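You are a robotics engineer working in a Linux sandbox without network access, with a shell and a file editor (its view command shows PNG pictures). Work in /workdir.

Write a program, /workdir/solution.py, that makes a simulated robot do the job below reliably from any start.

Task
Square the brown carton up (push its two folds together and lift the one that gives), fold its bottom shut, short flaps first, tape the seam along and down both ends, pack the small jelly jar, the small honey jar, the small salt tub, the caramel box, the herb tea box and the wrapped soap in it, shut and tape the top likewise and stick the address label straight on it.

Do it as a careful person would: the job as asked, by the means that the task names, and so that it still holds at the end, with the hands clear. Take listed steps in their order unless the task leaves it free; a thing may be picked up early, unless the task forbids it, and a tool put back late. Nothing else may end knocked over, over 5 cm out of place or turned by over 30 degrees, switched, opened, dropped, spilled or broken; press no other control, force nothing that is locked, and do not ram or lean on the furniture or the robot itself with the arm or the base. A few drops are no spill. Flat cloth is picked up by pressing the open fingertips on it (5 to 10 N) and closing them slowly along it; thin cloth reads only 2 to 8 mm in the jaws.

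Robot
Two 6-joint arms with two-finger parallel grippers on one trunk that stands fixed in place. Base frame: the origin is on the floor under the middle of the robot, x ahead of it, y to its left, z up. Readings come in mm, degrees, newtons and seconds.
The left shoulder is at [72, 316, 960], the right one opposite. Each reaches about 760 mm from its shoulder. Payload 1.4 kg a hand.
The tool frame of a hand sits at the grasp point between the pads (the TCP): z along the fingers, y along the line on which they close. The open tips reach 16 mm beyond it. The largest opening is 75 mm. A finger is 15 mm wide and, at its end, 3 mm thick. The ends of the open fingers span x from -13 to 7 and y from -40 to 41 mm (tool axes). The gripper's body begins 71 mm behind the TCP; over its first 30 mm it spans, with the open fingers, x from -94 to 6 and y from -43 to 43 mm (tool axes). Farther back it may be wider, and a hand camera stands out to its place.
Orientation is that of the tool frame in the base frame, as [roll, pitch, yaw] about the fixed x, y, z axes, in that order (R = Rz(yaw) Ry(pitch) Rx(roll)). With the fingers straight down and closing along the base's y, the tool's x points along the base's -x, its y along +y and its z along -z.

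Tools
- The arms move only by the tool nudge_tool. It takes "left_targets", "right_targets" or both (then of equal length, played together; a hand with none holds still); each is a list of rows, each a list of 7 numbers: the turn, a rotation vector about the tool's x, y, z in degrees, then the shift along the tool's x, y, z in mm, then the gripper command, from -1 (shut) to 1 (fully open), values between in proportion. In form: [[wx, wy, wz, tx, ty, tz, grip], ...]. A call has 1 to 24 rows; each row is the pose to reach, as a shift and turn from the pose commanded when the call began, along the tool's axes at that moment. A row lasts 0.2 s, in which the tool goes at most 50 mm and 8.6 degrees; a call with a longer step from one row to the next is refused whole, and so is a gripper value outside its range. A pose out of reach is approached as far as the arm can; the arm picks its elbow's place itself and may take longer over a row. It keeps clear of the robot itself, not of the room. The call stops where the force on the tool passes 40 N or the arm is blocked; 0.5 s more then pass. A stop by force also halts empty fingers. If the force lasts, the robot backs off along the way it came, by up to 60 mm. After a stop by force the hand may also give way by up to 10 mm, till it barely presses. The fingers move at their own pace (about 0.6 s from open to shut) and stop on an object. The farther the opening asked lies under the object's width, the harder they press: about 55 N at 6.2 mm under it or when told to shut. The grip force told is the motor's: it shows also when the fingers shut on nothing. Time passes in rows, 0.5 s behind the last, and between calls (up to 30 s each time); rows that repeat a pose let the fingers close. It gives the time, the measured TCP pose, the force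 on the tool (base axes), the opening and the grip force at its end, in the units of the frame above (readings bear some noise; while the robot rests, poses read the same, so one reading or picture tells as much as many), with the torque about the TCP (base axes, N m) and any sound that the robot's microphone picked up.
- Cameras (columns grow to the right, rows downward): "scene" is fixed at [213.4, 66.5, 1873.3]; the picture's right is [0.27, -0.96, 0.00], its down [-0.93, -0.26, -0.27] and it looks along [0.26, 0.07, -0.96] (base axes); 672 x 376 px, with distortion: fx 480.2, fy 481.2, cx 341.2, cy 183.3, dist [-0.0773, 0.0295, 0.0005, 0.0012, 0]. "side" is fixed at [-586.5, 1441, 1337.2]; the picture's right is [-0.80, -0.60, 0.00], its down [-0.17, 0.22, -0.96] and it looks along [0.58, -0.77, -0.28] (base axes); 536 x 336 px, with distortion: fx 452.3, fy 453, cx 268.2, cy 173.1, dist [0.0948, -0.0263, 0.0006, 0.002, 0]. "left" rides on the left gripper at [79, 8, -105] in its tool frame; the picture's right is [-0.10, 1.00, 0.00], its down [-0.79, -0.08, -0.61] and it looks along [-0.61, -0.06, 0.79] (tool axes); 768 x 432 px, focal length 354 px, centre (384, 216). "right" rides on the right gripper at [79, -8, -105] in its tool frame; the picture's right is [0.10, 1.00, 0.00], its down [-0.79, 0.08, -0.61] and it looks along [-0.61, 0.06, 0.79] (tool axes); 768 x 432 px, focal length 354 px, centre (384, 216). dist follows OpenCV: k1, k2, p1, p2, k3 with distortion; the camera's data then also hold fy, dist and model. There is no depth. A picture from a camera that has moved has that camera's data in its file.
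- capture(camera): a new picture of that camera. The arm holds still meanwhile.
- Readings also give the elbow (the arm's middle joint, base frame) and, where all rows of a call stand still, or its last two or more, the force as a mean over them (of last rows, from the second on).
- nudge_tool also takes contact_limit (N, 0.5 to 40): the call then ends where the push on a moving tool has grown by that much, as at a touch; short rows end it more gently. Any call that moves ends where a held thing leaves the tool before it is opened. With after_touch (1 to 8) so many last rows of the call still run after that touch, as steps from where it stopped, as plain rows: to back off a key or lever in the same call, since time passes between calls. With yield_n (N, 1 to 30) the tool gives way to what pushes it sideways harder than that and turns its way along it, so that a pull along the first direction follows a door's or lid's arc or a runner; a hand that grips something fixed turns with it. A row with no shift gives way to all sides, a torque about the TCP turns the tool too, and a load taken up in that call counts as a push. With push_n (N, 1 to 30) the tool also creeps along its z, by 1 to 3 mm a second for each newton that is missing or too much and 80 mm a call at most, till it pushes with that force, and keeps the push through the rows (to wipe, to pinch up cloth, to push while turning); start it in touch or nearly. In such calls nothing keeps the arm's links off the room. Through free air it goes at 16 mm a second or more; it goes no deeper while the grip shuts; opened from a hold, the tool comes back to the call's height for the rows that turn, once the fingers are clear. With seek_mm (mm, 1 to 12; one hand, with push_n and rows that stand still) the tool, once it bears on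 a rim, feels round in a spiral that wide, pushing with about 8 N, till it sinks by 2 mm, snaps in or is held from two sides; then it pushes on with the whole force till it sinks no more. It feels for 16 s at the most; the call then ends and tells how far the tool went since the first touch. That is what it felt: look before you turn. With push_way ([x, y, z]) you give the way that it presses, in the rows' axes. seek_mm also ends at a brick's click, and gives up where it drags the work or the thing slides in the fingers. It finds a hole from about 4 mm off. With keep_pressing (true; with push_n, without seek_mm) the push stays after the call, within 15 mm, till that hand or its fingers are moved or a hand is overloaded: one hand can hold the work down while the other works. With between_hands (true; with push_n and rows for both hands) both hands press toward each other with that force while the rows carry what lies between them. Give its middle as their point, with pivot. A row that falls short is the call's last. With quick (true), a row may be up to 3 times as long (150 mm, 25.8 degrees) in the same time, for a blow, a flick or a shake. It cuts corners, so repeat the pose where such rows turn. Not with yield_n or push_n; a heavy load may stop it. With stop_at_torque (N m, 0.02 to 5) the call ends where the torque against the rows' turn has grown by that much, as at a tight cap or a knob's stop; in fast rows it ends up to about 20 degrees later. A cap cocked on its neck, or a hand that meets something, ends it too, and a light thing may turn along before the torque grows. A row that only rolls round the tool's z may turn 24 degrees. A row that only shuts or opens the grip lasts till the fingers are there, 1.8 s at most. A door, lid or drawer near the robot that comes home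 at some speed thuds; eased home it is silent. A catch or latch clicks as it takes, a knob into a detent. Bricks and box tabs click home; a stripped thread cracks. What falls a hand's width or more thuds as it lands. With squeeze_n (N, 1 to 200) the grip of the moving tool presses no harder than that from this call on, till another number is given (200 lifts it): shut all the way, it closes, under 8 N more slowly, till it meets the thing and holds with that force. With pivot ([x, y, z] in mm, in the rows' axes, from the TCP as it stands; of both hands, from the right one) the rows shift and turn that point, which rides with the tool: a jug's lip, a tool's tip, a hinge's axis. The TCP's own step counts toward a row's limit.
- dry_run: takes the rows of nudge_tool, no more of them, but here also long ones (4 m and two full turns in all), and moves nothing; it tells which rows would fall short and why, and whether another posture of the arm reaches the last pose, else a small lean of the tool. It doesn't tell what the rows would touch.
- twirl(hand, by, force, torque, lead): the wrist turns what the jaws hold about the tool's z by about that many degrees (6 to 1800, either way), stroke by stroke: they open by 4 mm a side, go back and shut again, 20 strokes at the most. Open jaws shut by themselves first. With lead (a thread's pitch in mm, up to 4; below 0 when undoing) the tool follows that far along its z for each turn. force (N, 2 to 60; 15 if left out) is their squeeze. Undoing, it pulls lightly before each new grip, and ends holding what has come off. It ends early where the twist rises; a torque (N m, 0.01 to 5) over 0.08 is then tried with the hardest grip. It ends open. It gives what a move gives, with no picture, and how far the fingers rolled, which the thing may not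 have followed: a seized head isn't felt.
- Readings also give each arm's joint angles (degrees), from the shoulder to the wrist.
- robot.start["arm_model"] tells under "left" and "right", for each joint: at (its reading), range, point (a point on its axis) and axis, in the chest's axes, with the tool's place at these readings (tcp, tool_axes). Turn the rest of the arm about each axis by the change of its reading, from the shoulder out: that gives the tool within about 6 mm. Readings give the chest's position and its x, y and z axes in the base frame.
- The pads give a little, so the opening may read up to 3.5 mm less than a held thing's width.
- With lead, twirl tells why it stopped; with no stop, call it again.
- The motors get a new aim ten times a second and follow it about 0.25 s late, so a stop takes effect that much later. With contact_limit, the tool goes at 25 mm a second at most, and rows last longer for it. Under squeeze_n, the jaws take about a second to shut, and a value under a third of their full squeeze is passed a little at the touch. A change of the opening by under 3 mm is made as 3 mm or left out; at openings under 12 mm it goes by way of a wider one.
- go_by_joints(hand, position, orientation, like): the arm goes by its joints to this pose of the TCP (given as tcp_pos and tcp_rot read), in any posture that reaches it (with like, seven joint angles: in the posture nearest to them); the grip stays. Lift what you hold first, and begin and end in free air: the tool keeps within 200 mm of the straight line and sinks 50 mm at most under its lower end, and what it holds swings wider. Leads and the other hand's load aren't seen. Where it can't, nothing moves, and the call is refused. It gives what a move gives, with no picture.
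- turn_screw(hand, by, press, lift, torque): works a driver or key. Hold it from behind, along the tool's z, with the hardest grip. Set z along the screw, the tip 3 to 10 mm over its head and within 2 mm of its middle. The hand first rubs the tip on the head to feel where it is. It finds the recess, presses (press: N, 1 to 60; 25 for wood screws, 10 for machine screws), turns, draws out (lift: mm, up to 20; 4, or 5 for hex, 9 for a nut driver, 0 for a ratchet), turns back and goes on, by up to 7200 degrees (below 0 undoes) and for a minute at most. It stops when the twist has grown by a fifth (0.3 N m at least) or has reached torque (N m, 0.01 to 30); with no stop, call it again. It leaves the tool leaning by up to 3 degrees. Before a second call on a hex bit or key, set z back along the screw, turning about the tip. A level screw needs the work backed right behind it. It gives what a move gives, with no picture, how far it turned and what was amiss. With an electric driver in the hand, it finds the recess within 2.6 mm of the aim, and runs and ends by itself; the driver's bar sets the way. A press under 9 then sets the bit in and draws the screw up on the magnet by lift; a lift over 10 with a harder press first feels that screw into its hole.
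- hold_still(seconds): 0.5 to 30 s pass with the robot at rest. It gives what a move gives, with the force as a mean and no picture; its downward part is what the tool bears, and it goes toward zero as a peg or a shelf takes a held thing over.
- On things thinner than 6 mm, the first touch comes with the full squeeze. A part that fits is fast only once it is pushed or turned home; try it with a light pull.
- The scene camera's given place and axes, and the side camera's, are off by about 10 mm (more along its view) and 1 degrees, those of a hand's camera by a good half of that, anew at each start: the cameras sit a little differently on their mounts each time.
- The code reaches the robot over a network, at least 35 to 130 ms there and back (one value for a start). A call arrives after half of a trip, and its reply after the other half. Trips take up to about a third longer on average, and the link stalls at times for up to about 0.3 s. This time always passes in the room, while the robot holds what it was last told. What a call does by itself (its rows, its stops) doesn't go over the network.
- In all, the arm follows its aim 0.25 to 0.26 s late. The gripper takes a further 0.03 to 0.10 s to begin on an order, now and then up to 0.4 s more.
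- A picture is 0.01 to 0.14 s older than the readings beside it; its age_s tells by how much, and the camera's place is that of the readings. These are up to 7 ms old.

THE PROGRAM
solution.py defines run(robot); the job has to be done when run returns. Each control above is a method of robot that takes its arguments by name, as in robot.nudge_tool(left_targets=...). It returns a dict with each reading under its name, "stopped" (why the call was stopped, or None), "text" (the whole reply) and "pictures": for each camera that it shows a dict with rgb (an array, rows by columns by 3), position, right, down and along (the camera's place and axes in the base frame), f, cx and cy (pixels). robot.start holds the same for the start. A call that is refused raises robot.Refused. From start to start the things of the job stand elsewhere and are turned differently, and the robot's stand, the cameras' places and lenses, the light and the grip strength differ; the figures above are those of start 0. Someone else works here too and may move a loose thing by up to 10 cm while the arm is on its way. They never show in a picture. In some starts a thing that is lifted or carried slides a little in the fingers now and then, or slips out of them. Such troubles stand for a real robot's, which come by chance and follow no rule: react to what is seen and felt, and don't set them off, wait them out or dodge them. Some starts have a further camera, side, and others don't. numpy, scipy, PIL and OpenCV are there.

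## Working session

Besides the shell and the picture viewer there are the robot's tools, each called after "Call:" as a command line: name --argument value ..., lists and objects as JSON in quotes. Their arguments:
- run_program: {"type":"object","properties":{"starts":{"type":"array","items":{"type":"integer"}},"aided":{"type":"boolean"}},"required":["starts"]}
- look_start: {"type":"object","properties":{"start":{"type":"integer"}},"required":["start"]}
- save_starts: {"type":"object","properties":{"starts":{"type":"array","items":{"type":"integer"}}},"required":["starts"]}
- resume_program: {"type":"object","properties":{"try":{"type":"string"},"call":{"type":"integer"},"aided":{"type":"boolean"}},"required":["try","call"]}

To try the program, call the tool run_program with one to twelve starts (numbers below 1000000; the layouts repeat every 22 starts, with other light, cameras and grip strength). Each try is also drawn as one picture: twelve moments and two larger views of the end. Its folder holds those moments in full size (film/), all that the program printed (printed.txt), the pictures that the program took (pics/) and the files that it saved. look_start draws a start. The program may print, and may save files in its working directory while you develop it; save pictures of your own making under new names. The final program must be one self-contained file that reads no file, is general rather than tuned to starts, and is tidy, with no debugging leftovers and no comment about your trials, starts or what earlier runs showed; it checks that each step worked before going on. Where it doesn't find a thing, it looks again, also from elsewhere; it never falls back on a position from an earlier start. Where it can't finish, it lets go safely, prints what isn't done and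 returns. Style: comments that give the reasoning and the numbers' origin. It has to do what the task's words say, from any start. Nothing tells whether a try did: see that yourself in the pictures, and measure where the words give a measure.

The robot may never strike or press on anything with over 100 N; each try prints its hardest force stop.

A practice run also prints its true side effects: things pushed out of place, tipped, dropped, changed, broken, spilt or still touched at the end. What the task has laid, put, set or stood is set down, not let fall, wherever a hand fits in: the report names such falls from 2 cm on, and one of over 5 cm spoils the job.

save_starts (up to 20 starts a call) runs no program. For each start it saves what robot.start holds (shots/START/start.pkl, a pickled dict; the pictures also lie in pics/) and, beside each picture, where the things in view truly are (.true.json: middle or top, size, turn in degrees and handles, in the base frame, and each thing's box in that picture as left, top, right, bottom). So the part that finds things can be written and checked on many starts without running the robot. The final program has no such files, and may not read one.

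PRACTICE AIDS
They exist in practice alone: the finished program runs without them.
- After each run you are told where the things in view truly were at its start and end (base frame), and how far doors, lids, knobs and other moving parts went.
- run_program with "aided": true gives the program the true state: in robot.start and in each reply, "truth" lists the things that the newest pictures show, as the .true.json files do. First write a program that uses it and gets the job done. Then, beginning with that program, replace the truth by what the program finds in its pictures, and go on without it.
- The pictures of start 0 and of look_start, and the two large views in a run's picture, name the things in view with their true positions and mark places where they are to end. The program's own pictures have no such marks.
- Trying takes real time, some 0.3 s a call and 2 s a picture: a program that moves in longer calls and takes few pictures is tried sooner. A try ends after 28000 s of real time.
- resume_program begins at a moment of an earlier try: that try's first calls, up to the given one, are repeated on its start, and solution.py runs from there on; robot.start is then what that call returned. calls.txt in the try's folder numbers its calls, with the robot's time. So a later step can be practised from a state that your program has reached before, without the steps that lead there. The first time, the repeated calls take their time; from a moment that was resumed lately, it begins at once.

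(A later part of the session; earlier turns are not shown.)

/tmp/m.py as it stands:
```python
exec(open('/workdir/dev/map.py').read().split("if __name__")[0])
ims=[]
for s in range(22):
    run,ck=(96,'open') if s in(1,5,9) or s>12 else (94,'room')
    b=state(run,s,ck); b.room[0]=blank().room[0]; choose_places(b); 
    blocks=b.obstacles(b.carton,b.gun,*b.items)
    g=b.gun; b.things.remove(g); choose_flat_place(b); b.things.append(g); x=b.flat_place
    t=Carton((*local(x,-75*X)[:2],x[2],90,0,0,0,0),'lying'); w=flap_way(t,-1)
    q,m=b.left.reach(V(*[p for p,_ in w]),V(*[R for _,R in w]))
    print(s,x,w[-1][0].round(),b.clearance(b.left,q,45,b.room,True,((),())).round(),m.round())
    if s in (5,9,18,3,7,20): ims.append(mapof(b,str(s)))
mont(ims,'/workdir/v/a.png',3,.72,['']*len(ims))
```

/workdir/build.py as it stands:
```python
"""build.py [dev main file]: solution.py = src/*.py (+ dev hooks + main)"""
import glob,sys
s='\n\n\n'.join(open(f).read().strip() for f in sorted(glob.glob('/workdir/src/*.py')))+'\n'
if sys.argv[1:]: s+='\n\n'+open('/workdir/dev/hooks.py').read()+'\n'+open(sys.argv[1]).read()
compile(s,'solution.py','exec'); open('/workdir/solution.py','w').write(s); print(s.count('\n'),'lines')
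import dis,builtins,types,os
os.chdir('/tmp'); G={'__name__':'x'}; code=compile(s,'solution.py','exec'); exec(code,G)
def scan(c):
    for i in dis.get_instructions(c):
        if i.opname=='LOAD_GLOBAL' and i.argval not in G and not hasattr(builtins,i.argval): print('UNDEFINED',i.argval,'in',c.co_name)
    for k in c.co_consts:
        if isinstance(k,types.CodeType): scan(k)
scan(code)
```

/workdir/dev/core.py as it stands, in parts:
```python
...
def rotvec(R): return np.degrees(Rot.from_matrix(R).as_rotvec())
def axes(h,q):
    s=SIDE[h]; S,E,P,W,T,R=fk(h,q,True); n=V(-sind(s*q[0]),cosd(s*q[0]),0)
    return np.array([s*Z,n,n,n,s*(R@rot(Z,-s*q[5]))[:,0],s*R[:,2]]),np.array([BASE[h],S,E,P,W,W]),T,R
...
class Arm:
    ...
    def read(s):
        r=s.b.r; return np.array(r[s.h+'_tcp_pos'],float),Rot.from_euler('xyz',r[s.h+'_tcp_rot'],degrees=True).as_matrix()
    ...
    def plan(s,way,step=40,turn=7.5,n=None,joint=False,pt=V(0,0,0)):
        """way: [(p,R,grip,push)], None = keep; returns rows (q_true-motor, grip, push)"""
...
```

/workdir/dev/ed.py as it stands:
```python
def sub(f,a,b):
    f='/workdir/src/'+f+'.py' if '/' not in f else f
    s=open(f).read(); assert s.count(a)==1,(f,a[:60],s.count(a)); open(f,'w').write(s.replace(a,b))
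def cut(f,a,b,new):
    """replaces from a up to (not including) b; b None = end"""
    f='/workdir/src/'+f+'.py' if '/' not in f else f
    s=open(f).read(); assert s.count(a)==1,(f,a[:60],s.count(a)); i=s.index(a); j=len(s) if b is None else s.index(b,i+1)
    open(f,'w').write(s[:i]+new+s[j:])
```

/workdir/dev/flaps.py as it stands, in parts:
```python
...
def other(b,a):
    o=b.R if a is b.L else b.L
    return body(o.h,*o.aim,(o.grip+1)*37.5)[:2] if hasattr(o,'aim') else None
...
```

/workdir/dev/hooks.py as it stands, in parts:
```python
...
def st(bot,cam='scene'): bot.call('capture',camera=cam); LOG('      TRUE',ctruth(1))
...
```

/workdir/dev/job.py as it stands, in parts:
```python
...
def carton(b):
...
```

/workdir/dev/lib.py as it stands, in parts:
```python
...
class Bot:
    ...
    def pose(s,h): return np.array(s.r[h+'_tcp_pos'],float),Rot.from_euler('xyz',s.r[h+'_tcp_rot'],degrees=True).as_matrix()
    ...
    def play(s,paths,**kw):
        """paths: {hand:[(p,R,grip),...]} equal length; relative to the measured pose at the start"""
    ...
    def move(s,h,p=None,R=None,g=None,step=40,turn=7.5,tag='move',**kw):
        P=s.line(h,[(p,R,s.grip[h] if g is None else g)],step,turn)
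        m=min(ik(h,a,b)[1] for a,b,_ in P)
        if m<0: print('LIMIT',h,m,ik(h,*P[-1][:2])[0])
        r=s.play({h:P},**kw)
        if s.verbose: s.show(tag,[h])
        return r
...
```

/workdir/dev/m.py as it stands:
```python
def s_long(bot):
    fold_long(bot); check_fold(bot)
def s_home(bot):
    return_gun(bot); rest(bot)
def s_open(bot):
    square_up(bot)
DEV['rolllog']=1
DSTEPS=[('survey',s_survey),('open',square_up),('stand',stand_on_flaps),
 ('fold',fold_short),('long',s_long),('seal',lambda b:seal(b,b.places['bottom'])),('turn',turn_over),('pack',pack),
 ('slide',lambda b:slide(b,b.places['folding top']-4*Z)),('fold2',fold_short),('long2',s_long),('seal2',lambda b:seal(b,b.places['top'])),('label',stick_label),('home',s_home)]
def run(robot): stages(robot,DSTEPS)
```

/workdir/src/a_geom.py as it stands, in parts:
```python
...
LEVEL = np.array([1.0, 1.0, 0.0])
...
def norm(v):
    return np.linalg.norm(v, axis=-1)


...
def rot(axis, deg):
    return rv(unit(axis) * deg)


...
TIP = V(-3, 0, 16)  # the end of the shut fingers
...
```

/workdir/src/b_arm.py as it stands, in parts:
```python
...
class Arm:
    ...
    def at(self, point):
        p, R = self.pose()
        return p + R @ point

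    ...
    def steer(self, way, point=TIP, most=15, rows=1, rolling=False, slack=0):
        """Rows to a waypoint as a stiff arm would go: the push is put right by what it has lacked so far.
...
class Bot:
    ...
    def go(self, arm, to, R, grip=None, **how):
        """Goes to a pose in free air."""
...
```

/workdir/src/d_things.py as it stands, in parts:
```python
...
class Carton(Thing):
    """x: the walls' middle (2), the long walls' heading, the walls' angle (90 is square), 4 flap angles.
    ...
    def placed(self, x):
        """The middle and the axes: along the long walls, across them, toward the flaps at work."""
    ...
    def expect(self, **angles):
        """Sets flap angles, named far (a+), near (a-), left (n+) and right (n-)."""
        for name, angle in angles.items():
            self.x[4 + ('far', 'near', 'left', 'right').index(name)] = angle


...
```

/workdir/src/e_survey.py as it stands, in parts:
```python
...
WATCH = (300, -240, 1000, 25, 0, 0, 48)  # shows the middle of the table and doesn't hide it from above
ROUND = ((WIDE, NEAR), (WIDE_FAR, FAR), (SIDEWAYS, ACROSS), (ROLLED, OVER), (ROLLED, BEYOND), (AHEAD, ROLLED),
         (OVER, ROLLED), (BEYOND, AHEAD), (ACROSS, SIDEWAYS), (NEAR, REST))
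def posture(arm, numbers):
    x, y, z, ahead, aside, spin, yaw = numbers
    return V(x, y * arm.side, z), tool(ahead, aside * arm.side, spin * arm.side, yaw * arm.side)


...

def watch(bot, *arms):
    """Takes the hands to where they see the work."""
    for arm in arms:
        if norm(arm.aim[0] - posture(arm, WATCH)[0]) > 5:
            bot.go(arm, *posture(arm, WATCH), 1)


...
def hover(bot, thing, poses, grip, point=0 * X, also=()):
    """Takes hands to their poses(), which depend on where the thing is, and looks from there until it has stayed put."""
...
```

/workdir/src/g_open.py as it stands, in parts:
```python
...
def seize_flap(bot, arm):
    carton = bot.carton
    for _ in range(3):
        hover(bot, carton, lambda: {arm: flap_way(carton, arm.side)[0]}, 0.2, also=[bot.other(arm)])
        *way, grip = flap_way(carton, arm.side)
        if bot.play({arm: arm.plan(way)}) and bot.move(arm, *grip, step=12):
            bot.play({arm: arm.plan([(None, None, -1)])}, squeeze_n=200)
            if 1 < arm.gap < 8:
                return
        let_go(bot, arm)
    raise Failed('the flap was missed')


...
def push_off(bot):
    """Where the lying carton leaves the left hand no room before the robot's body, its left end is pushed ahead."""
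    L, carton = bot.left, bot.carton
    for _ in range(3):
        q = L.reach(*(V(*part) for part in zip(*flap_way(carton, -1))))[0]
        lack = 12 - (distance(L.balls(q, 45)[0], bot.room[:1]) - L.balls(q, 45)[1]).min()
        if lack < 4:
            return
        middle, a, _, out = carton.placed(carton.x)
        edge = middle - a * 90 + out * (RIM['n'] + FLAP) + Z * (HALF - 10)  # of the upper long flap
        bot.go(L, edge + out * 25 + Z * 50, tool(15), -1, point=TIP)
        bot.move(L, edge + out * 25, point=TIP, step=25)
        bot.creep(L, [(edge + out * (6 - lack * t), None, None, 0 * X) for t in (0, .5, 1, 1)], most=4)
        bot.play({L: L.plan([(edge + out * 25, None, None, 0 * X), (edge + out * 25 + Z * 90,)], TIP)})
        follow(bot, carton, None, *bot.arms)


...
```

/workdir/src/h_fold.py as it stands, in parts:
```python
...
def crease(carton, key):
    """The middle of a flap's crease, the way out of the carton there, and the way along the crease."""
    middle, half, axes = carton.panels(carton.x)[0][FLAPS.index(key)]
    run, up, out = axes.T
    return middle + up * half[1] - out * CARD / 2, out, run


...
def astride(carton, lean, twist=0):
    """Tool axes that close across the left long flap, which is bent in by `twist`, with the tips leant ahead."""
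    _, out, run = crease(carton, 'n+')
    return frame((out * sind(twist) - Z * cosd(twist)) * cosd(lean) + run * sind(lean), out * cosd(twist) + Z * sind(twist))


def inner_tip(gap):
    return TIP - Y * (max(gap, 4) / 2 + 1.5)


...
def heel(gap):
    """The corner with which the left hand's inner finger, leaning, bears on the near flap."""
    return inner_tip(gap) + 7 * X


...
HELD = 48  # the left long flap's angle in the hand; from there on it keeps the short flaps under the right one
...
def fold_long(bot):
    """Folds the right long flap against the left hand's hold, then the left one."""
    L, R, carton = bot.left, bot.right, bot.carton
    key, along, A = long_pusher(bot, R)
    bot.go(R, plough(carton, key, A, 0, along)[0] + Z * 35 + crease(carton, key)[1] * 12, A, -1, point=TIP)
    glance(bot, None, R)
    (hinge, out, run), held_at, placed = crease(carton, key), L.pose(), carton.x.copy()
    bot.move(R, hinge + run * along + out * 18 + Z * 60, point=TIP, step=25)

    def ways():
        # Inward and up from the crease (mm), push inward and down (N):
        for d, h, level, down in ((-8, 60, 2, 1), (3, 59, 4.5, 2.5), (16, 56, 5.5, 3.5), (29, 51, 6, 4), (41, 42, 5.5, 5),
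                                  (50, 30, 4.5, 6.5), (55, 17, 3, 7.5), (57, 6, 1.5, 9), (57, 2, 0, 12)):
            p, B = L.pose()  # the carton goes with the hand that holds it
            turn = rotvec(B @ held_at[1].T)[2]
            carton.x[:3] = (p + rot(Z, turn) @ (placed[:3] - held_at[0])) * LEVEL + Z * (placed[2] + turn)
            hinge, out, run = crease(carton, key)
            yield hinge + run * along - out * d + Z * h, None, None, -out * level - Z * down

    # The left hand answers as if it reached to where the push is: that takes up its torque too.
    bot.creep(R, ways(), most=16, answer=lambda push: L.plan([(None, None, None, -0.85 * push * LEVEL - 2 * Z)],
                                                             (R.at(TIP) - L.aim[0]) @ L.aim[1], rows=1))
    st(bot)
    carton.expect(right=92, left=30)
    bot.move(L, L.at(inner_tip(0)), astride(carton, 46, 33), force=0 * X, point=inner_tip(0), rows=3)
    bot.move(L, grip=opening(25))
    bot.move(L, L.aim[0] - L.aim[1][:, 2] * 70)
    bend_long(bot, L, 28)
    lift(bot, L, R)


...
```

View /workdir/v/a.png

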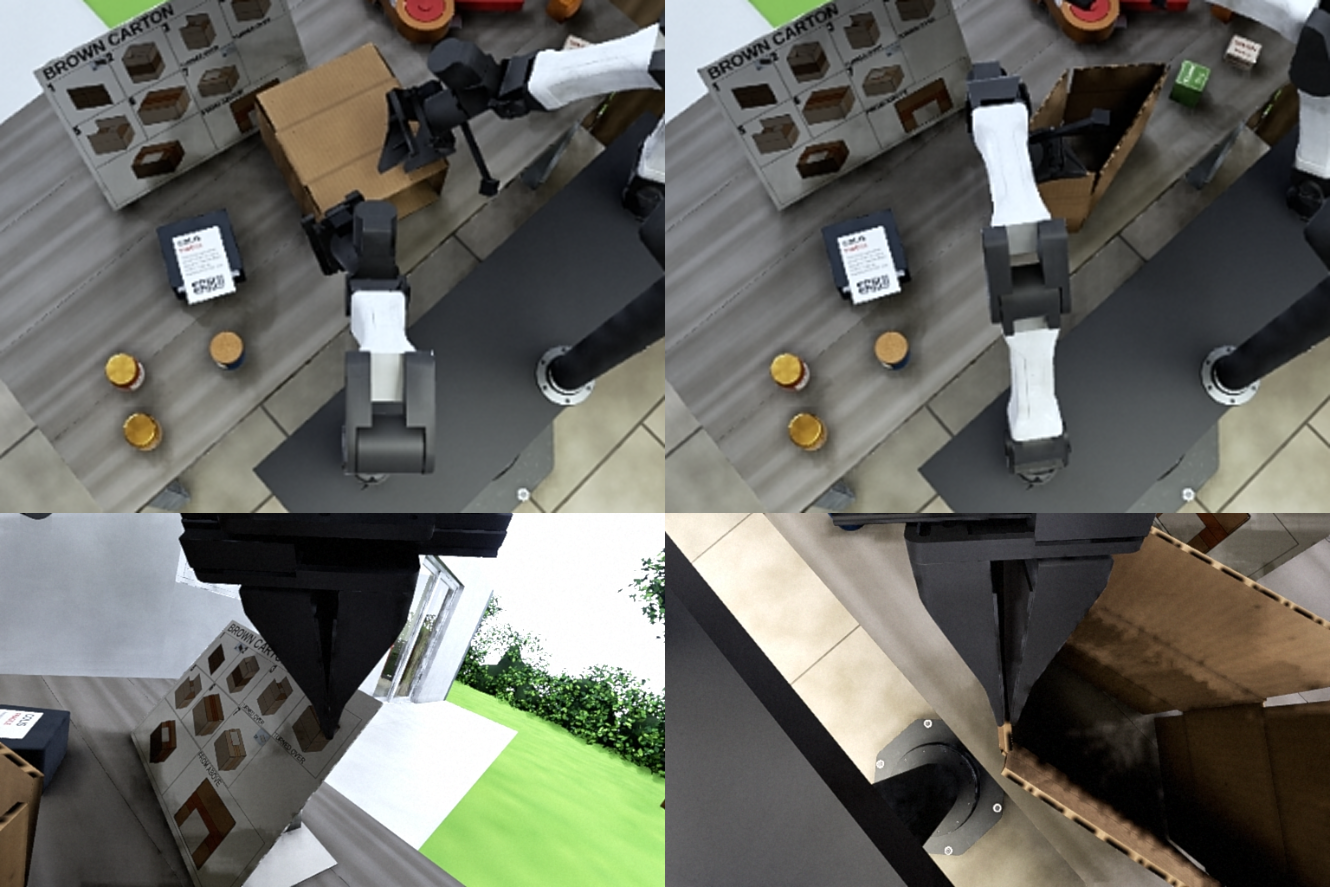

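```bash
cd /workdir; export OMP_NUM_THREADS=1; cat > /tmp/e.py <<'E'
exec(open('/workdir/dev/ed.py').read())
f='src/h_fold.py'
cut(f,"    (hinge, out, run), held_at, placed","    st(bot)\n    carton.expect(right=92",'''    (hinge, out, run), grip, axes, placed = crease(carton, key), L.at(heel(0)), L.pose()[1], carton.x.copy()
    bot.move(R, hinge + run * along + out * 18 + Z * 60, point=TIP, step=25)
    # Inward and up from the crease (mm), push inward and down (N), and the left flap's angle, which has to make way:
    for d, h, level, down, twist in ((-8, 60, 2, 1, HELD), (3, 59, 4.5, 2.5, HELD), (14, 57, 5.5, 3.5, 41), (28, 51, 6, 4, 33),
                                     (41, 42, 5.5, 5, 33), (50, 30, 4.5, 6.5, 33), (55, 17, 3, 7.5, 33), (57, 6, 1.5, 9, 33),
                                     (57, 2, 0, 12, 33)):
        turn = rotvec(L.pose()[1] @ axes.T)[2]  # the carton goes with the hand that holds it
        carton.x[:3] = (L.at(heel(0)) + rot(Z, turn) @ (placed[:3] - grip)) * LEVEL + Z * (placed[2] + turn)
        hinge, out, run = crease(carton, key)
        rows = R.steer((hinge + run * along - out * d + Z * h, None, None, -out * level - Z * down), most=16)
        # The left hand answers as if it reached to where the push is: that takes up its torque too.
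        held, B = L.aim[0] + L.aim[1] @ heel(0), astride(Carton(placed, carton.state), 46, twist)
        reach = R.at(TIP) - held
        bot.play({R: rows, L: L.plan([(held + reach, B, None, -0.85 * rows[-1][2][0] * LEVEL - 2 * Z)], heel(0) + reach @ B, rows=1)})
''')
sub(f,'''    bot.move(L, L.at(inner_tip(0)), astride(carton, 46, 33), force=0 * X, point=inner_tip(0), rows=3)
''','''    bot.move(L, *L.pose(), force=0 * X, rows=3)
''')
f='src/e_survey.py'
sub(f,"ROUND = (","ASIDE = (300, -335, 1000, 25, 0, 0, 56)  # the same, and clear of the other hand with the carton\nROUND = (")
sub(f,'''def watch(bot, *arms):
    """Takes the hands to where they see the work."""
    for arm in arms:
        if norm(arm.aim[0] - posture(arm, WATCH)[0]) > 5:
            bot.go(arm, *posture(arm, WATCH), 1)''','''def watch(bot, *arms, where=WATCH):
    """Takes the hands to where they see the work."""
    for arm in arms:
        if norm(arm.aim[0] - posture(arm, where)[0]) > 5:
            bot.go(arm, *posture(arm, where), 1)''')
f='src/g_open.py'
sub(f,'''    carton = bot.carton
    for _ in range(3):
        hover(bot, carton, lambda: {arm: flap_way''','''    carton = bot.carton
    watch(bot, bot.other(arm), where=ASIDE)
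    for _ in range(3):
        hover(bot, carton, lambda: {arm: flap_way''')
sub(f,"out * (6 - lack * t)","out * (6 - (lack + 6) * t)")
E
python3 /tmp/e.py; python3 build.py dev/m.py; cat src/i_tape.py src/j_turn.py
```

```text
2924 lines
# =====================================================================================
# Taping. The gun's axes: u from the handle to the roller, v toward the blade, w up as it lies.
# =====================================================================================
# The hand takes the handle from above with its camera toward the roller, leaning 20 degrees to clear the roll.
GUN_GRIP, GUN_GRIP_AT = frame(V(sind(20), 0, -cosd(20)), -Y), V(45, 0, -6)
ROLLER = V(235, -33, 0)
ROLLER_IN_HAND = (ROLLER - GUN_GRIP_AT) @ GUN_GRIP


def gun_axes(a, angle):
    """The gun upright, to be drawn along -a, with its handle `angle` over the level."""
    u, v = a * cosd(angle) - Z * sind(angle), a * sind(angle) + Z * cosd(angle)
    return np.c_[u, v, np.cross(u, v)]


def gun_hand(carton, along, over, angle):
    """The hand's pose with the roller's middle so far along the seam and so high over the top."""
    a = toward(carton.x[2])
    R = gun_axes(a, angle) @ GUN_GRIP
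    return carton.top + a * along + Z * over - R @ ROLLER_IN_HAND, R


def gun_grip(x, grip=(GUN_GRIP_AT, GUN_GRIP)):
    """The hand's pose on the gun as it lies at x."""
    return local(x, grip[0] + Z * Gun.AXIS), rot(Z, x[2]) @ grip[1]


def seize_gun(bot, grip):
    R, gun = bot.right, bot.gun
    for _ in range(4):
        p, A = gun_grip(gun.x, grip)
        bot.go(R, p + Z * 90, R.reaching(A, p + Z * 90), 1)
        if follow(bot, gun, None, R) > 20:
            continue
        p, A = gun_grip(gun.x, grip)
        if R.reach(p, A)[1] < -3:
            return False
        bot.play({R: R.plan([(p + Z * 35, A), (p + Z * 12,), (p,)], step=20)})
        if R.pose()[0][2] < p[2] + 8:
            bot.play({R: R.plan([(None, None, -1)], rows=6)}, squeeze_n=200)
            if 18 < R.gap < 28:
                balls = V(*[(u, 0, 0, 15) for u in (-50, -25, 0, 25, 50)], *[(*V(133, 25, 0) + c, 28) for c in ring(30, 0, 6)],
                          (235, -33, -16, 14), (235, -33, 16, 14), (195, -15, 0, 26), (90, -20, -24, 18), (140, -28, -24, 14))
                R.held = np.c_[(balls[:, :3] - grip[0]) @ grip[1], balls[:, 3]]
                R.load = 4.3, (V(105, 10, 0) - grip[0]) @ grip[1]
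                bot.move(R, p + Z * 45, step=15)
                if R.gap > 18:
                    bot.things.remove(gun)
                    bot.gun_home = gun.x.copy() if bot.gun_home is None else bot.gun_home
                    return True
                R.load = R.held = None
        bot.play({R: R.plan([(None, None, 1), (p + Z * 45,)])})
    raise Failed('the tape gun could not be picked up')


def lay_gun(bot, x, grip):
    R, (p, A) = bot.right, gun_grip(x, grip)
    if norm(R.aim[0] - p) > 150:
        bot.go(R, p + Z * 100, R.reaching(A, p + Z * 100))
    bot.play({R: R.plan([(p + Z * 40, A), (p + Z * 15,), (p + Z * 2,)], step=20)})
    R.load = R.held = None
    bot.move(R, p, rows=2)
    bot.move(R, grip=1)
    bot.play({R: R.plan([(p + Z * 40,), (p + Z * 90, R.reaching(A, p + Z * 90))], step=25)})
    bot.gun.x = x
    bot.things.append(bot.gun)


def rate_gun(bot, xs, grip):
    """The merit of these places of the gun for a grip: the hand's room and reach."""
    ps, As = (V(*part) for part in zip(*[gun_grip(x, grip) for x in xs]))
    return bot.rate(bot.right, ps[:, None] + V(0 * Z, 45 * Z), As[:, None], 75, bot.obstacles(bot.gun), room=10)


def shift_gun(bot, goal):
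    """Moves the gun with the camera toward the handle's end. That grip is of no use for taping, but reaches farther."""
    grips = [(V(u, 0, -6), frame(V(sind(lean), 0, -cosd(lean)), Y)) for u in (42, 20, 0) for lean in (20, 30, 40)]
    for _ in range(3):
        grip = max(grips, key=lambda g: rate_gun(bot, (bot.gun.x, goal), g).min() + 0.1 * g[0][0])
        clear_for(bot, bot.right, [gun_grip(x, grip) for x in (bot.gun.x, goal)])
        if seize_gun(bot, grip):
            return lay_gun(bot, goal, grip)
    raise Failed('the tape gun is out of reach')


def gun_rim(x):
    return local(x, np.r_[grid((-55, 0, 55), (-12, 12), [30]), ring(55, 30) + V(133, 22, 0), grid([245], (-45, 0), [30])])


def make_gun_handy(bot):
    """Moves the gun if it crowds the carton's places, or if the wrist's roll doesn't allow the taping grip on it."""
    gun, zone = bot.gun, [block(local(x, 0 * X), (125, 95, 99), rot(Z, x[2])) for x in bot.places.values()]
    if distance(gun_rim(gun.x), zone).min() > 10 and min(bot.right.reach(p + Z * rise, A)[1] for p, A in [gun_grip(gun.x)]
                                                         for rise in (0, 45)) > 2:
        return
    xs = gun.x + grid(np.arange(-140, 61, 10), np.arange(-165, 61, 15), np.arange(-15, 46, 5))
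    rims = V(*map(gun_rim, xs))
    room = np.minimum(distance(rims, bot.obstacles(gun)).min(1), distance(rims, zone).min(1) - 15)
    merit = np.minimum(rate_gun(bot, xs, (GUN_GRIP_AT, GUN_GRIP)), 17) * 3 + 2 * np.minimum(room, 15) \
        - 0.05 * norm((xs - gun.x) * V(1, 1, 3))
    shift_gun(bot, xs[merit.argmax()])


def return_gun(bot):
    """Sees that the gun lies where it was first taken from, well within 5 cm and 30 degrees. The carton makes way."""
    gun, home, ends = bot.gun, Gun(bot.gun_home), V((0, 0, 0), (120, 0, 0))
    for _ in range(3 * (home.x is not None)):
        watch(bot, bot.right)
        follow(bot, gun, None, bot.right)
        if norm(local(gun.x, ends) - local(home.x, ends)).max() < 25:
            return
        xs = bot.carton.x[:3] + grid(np.arange(-60, 31, 15), np.arange(0, 181, 15), [0])
        room = rate_room(xs, rim(114, 79, 30), home.blocks() + bot.obstacles(bot.carton, gun)[1:], 35)
        shove(bot, xs[(room - 0.1 * norm(xs - bot.carton.x[:3])).argmax()])
        shift_gun(bot, home.x)


def take_gun(bot):
    for _ in range(3):
        make_gun_handy(bot)
        clear_for(bot, bot.right, [gun_grip(bot.gun.x)])
        if seize_gun(bot, (GUN_GRIP_AT, GUN_GRIP)):
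            return lift(bot, bot.right, height=60)
    raise Failed('the tape gun is out of reach')


def put_gun(bot):
    lay_gun(bot, bot.gun.x, (GUN_GRIP_AT, GUN_GRIP))


def beside_gun(bot, spots, Rs, gap, force, strokes):
    """Of all these places for the left fingertips and tool axes, the pair that leaves the gun most room.

    strokes: the gun's poses with their pushes. The controller minds the arms as commanded, that is, bent by their pushes.
    """
    L, R = bot.arms
    a = toward(bot.carton.x[2])
    qs = [R.reach(*gun_hand(bot.carton, *pose))[0] for pose, _ in strokes]
    bent = [arm_balls(1, q + R.deflection(q, (a * push[0] + Z * push[1], ROLLER_IN_HAND)), 24) for q, (_, push) in zip(qs, strokes)]
    spots, Rs = np.repeat(spots, len(Rs), 0), np.tile(Rs, (len(spots), 1, 1))
    merit = bot.rate(L, (spots - Rs @ TIP)[:, None] + V(0 * Z, 40 * Z), Rs[:, None], gap, bot.obstacles(bot.carton),
                     other=[np.concatenate(part) for part in zip(*map(R.balls, qs))])
    merit += -20 * Rs[:, 2, 2] - 6 * np.arange(len(spots)) / len(spots)

    def apart(i):
        q = L.reach(spots[i] - Rs[i] @ TIP, Rs[i])[0]
        middles, radii = arm_balls(-1, q + L.deflection(q, (-force * Z, TIP)), gap)
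        return min((norm(middles[:, None] - m) - radii[:, None] - r).min() for m, r in bent)

    best = max(merit.argsort()[-60:], key=lambda i: merit[i] + min(apart(i), 45))
    LOG('beside', merit[best], apart(best), spots[best], Rs[best][:, 2])
    return spots[best], Rs[best]


def hold_shut(bot):
    """The left fingertips press one long flap each down, near the near end, and come together as the flaps sink."""
    L, carton = bot.left, bot.carton
    az = carton.x[2]
    Rs = V(*[frame(toward(az + skew) * sind(lean) - Z * cosd(lean), toward(az + skew + 90))
             for skew in (0, -15, 15, -30) for lean in (20, 30, 40, 50)])
    spot, A = beside_gun(bot, carton.top - toward(az) * V([60], [75]), Rs, 50, 20,
                         (((END - 16, 12, 80), (0, -11)), ((45, 12, 85), (0, -11))))
    bot.go(L, spot + Z * 70, A, 1, point=TIP)
    bot.play({L: L.plan([(spot + Z * height, None, opening(gap), -Z * force) for height, gap, force in
                         ((40, 75, 2), (28, 72, 7), (18, 65, 10), (10, 55, 13), (3, 48, 16), (0, 44, 20))], TIP, rows=2)})
    carton.expect(left=90, right=90, far=90, near=90)
    if L.at(TIP)[2] > spot[2] + 10:
        raise Failed('the long flaps do not lie flat')


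def roller(bot):
    """Where the roller's middle is: along the seam, to its left, and over the top."""
    return (bot.right.at(ROLLER_IN_HAND) - bot.carton.top) @ rot(Z, bot.carton.x[2])


def swing(bot, *poses):
    """Takes the roller through free air by way of these poses: along the seam, over the top, the handle's angle."""
    L, R = bot.arms
    plans = {R: R.plan([(p + A @ ROLLER_IN_HAND, A, None, 0 * X) for pose in poses for p, A in [gun_hand(bot.carton, *pose)]],
                       ROLLER_IN_HAND, step=15)}
    bot.play({**plans, L: L.plan([(None, None, None, Z * L.pushing[2])], TIP, rows=2)})


def guide(bot, pose, push):
    """Takes the roller to a pose with a push (along the seam, up). Tells its error."""
    L, R, a = bot.left, bot.right, toward(bot.carton.x[2])
    p, A = gun_hand(bot.carton, *pose)

    def answer(force):  # the left hand takes most of the level push, which would tip the carton
        return L.plan([(None, None, None, Z * L.pushing[2] - 0.7 * force * LEVEL)], TIP, rows=2)

    bot.creep(R, [(p + A @ ROLLER_IN_HAND, A, None, a * push[0] + Z * push[1])], ROLLER_IN_HAND,
              answer if L.pushing[2] < -5 else None, most=20, rows=2, rolling=norm(push) > 2, slack=4)
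    return roller(bot) - V(pose[0], 0, pose[1])


def roll(bot, path, push, cut=0):
    """Lands the roller on a face, presses it along a path of poses and lifts it off. Tells how much deeper the face lay.

    On so soft an arm one newton throws the roller 15 mm, so it touches before it pushes, and rounds no edge while it does.
    With `cut`, the handle is tilted on by so much at the end, which sets the blade on the tape.
    """
    path, inward, bot.heard = V(*path), np.r_[unit(V(*push)), 0], ''
    poses = [pose for old, new in zip(path, path[1:]) for pose in
             np.linspace(old, new, 2 + int(norm((new - old) * V(1, 1, 2)) / 21))[1:]]
    poses += [path[-1] + Z * cut * share for share in (0.5, 1) if cut]
    for strength, skip in ((1, 0), (1.1, 7), (1.2, 14)):  # a roller that lands on an edge doesn't roll
        first = path[0] + (path[1] - path[0]) * skip / norm((path[1] - path[0])[:2])
        for depth, force in ((-8, 0), (4, 0.3), (4, 0.3), (0, 0.3 * norm(V(*push))), (0, 0.6 * norm(V(*push)))):
            guide(bot, first + inward * depth, inward * force)
        for pose in [first] + poses:
            for _ in range(3):  # where it lags, the push along its way grows; where it sinks, it has left the face
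                error = guide(bot, pose, V(*push) * strength)
                if norm(error) < 17 or error[::2] @ inward[:2] > 17:
                    break
            if norm(error) > 24:
                break
        swing(bot, pose, pose - inward * 10)
        if norm(error) <= 24 and 'rip' in bot.heard:
            return error[::2] @ inward[:2]
        swing(bot, pose - inward * 25, path[0] - inward * 25)
    raise Failed('the tape did not take')


def brace(bot):
    """The left hand presses on the top, clear of the gun, so that the carton stands the push on its near wall."""
    L, carton = bot.left, bot.carton
    _, a, n, _ = carton.placed(carton.x)
    Rs = V(*[leaning(tilt, carton.x[2] + az, carton.x[2] + camera) for tilt in (20, 30, 40) for az in (-80, -60, -40, -20, 0)
             for camera in range(90, 271, 30)])
    spot, A = beside_gun(bot, carton.top + grid((0, 10), (20, 0, 40), [0]) @ V(n, a, Z), Rs, 0, 18,
                         (((-END, -16, 38), (0, 0)), ((-END, -16, 38), (10, 0)), ((-END, DOWN, 60), (0, 0))))
    bot.go(L, spot + Z * 35, A, -1, point=TIP)
    bot.play({L: L.plan([(spot, None, None, -2 * Z), (None, None, None, -18 * Z)], TIP, rows=3)})


END = LONG / 2 + CARD + 12  # the roller's middle when it bears on an end wall
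DOWN = -58  # the tape is to go 50 mm down each end


def tape(bot):
    """Draws one strip up the far wall, along the seam and down the near wall, and cuts it there.

    Tape comes off the roll, with a rip, only where the roller presses: with 14 N on the springy flaps, 8 N on a wall.
    """
    L, R, carton = bot.left, bot.right, bot.carton
    hold_shut(bot)
    st(bot)
    bot.go(R, *gun_hand(carton, END + 20, 25, 65))
    swing(bot, (END + 18, -30, 80), (END + 18, DOWN, 96))
    deeper = roll(bot, ((END, DOWN, 96), (END, -6, 90)), (-8, 0))
    carton.x[:2] -= toward(carton.x[2])[:2] * np.clip(deeper, -8, 8)
    gt(bot)
    swing(bot, (END + 8, 18, 86), (END - 12, 24, 84))
    roll(bot, ((95, 12, 82), (60, 12, 82)), (0, -11))
    gt(bot)
    lift(bot, L, height=50)
    rest(bot, L)
    roll(bot, ((62, 12, 78), (0, 12, 65), (-50, 12, 52), (-100, 12, 45)), (0, -15))
    gt(bot)


def tape_near(bot):
    L = bot.left
    swing(bot, (-END + 4, 23, 42), (-END - 12, 14, 40), (-END - 12, -16, 38))
    brace(bot)
    gt(bot)
    roll(bot, ((-END, -16, 38), (-END, DOWN, 38)), (9, 0), cut=22)
    gt(bot)
    swing(bot, (-END - 28, DOWN + 10, 52))
    lift(bot, L, height=50)
    rest(bot, L)


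def warmth(warm, green, bright):
    return np.clip(warm, 0, 1)


def peek(bot):
    """A picture of the far wall, which faces away from all cameras but one that the right hand holds out."""
    R, carton = bot.right, bot.carton
    _, a, n, _ = carton.placed(carton.x)
    Rs = V(*[tool(ahead, aside, spin) for ahead in (10, 25, 40) for aside in (0, 20, 40) for spin in (60, 80, 100)])
    ps = carton.top + grid((130, 170, 210), (-190, -150, -110), (40, 90)) @ V(a, n, Z)
    ps, Rs = np.repeat(ps, len(Rs), 0), np.tile(Rs, (len(ps), 1, 1))
    sight = unit(carton.top + a * LONG / 2 - Z * 30 - ps - Rs @ V(79, -8, -105))
    # The fingers hide the lower half of the picture, so the wall is to lie near this ray, which is in its upper half.
    aim = np.degrees(np.arccos((sight * (Rs @ unit(V(-0.42, 0, 0.91)))).sum(1)))
    best = (bot.rate(R, ps[:, None], Rs[:, None], 75, bot.obstacles(), 25, False) - 60 * sight @ a - np.maximum(aim - 10, 0)).argmax()
    bot.go(R, ps[best], Rs[best], 1)
    return bot.look(R)


def bare(bot):
    """The number of places on the seam and on the end walls that show no tape.

    Tape is at least 0.1 warmer than the card beside it, in any light. Half of that will do, in any one view.
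    """
    carton, views = bot.carton, [peek(bot)]
    watch(bot, *bot.arms)
    follow(bot, carton, None, *bot.arms)
    views += [bot.look(camera) for camera in (None, *bot.arms)]
    turn, count = rot(Z, carton.x[2]), 0
    places = [(X * along, Z) for along in range(-90, 91, 20)]
    places += [(X * end * (LONG / 2 + CARD) - Z * down, X * end) for end in (1, -1) for down in (18, 34)]
    log = []
    for place, normal in places:
        points, contrasts = carton.top + (place + grid([0], np.arange(-60, 61, 4), [0])) @ turn.T, [0]
        for view in views:
            values, seen = view.sample(view.map(warmth), points)
            if (seen[:19].all() or seen[12:].all()) and unit(view.eye - points[15]) @ turn @ normal > 0.15:
                contrasts.append((np.median(values[12:19]) - np.percentile(values[seen], 20)) / FULL)
        count += max(contrasts) < 0.05
        log.append(int(100 * max(contrasts)))
    LOG('   tape', *log)
    return count


def seal(bot, place):
    """Tapes the folded flaps, with another strip if the first has left gaps."""
    L, R = bot.arms
    for _ in range(3):
        shove(bot, place)
        take_gun(bot)
        follow(bot, bot.carton, None, L)
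        try:
            tape(bot)
            tape_near(bot)
        except Failed as trouble:
            LOG('   ! taping:', trouble)
            lift(bot, L, height=50)
            rest(bot, L)
        put_gun(bot)
        recognise(bot, bot.carton, Carton(np.r_[bot.carton.x[:4], 88, 88, 51, 51], bot.carton.state))
        if not bare(bot):
            return
    raise Failed('the tape does not cover the seam and its ends')
# =====================================================================================
# Turning the carton over. On its flaps it offers nothing to grip, so it is pinched by its long walls
# and rolled onto its far end. The fingers' backs are slippery: the right hand bears it with the edge
# of a pad, and the left fingertip only backs that up. On end, it is taken by a flap.
# =====================================================================================
PAD = V(-3, -37.5, 16)  # the end of the right hand's outer pad
SQUEEZE = 6.0  # from about 9 N on, the soft arms twist aside
# The pinch, 30 mm from the top and the near end, as the carton rolls over the flaps' edge: how far along the
# seam from the carton's middle, how high, and how far the right hand leans back. It turns with the carton at first.
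ROLL = ((-80, 149, 58), (-78, 175, 54), (-72, 205, 45), (-62, 231, 30), (-45, 250, 12), (-10, 245, 10), (25, 232, 10),
        (55, 215, 10), (75, 200, 10), (88, 187, 10))


def backing_axes(bot):
    """The left tool's axes against the seam. It leans well into its wall and stays beside what the carton sweeps."""
    x, turn = bot.carton.x, rot(Z, bot.carton.x[2])
    Rs = V(*[rot(z, spin) @ frame(z, Y) for tilt in (45, 55, 65) for az in range(-90, -39, 10) for spin in range(0, 360, 20)
             for z in [toward(az) * sind(tilt) - Z * cosd(tilt)]])
    spots = local(x, [(along, HALF + off, height) for along, height, _ in ROLL[::3] for off in (0, 25)])
    swept = block(local(x, 150 * Z), (250, HALF, 200), turn)
    merit = bot.rate(bot.left, spots - (turn @ Rs @ TIP)[:, None], (turn @ Rs)[:, None], 0, fixtures(bot) + [swept], 12, other=((), ()))
    return Rs[(merit - 20 * Rs[:, 1, 2]).argmax()]


def bearing(x, along, height, lean, off):
    """The right pad's place and the tool axes. The pad bites while it is within about 40 degrees of the wall."""
    return (local(x, (along, -HALF - off, height)),
            rot(Z, x[2]) @ frame(Y * sind(40) + (X * sind(lean) - Z * cosd(lean)) * cosd(40), Y))


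def first_pinch(carton):
    p, R = bearing(carton.x, *ROLL[0], 10)
    return p - R @ PAD, R


def tip_over(bot):
    L, R, carton = bot.left, bot.right, bot.carton
    backing = backing_axes(bot)

    def ways(along, height, lean, off=0, force=0):
        turn = rot(Z, carton.x[2])
        # Pushing a little higher, the left finger keeps its side from sagging.
        return {L: (local(carton.x, (along, HALF + off, height + 6)), turn @ backing, -1, -force * turn[:, 1]),
                R: (*bearing(carton.x, along, height, lean, off), 1, force * turn[:, 1])}

    def pinch(*step):
        ran = bot.play({arm: arm.plan([way], point, rows=3) for (arm, way), point in zip(ways(*step).items(), (TIP, PAD))})
        return ran and abs(norm(L.at(TIP) - R.at(PAD)) - 2 * (HALF + step[3])) < 25

    for _ in range(4):
        for (arm, way), point in zip(ways(*ROLL[0], 30).items(), (TIP, PAD)):
            bot.go(arm, *way[:3], point=point)
        if follow(bot, carton, None, L, R) < 15:
            break
    for off, force in ((10, 0), (-1, 0), (0, 2), (0, SQUEEZE)):
        pinch(*ROLL[0], off, force)
    for along, height, lean in ROLL:
        if not pinch(along, height, lean, 0, SQUEEZE):
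            break
    for step in ((height, lean, 0, 2), (height + 3, lean, 0), (height + 20, lean + 10, 25)):
        pinch(along, *step)
    recognise(bot, Carton((*local(carton.x, X * 66)[:2], carton.x[2], 90, 0, 0, 0, 0), 'on end'), carton)


def turn_over(bot):
    for _ in range(6):
        if bot.carton.state == 'upright':
            return
        if bot.carton.state == 'on flaps':
            shove(bot, bot.places['bottom'], 25)
            tip_over(bot)
        elif stand(bot, bot.right, bot.places['packing'], 'upright'):
            let_go(bot, bot.right)
            recognise(bot, bot.carton)
    raise Failed('the carton could not be turned over')
```

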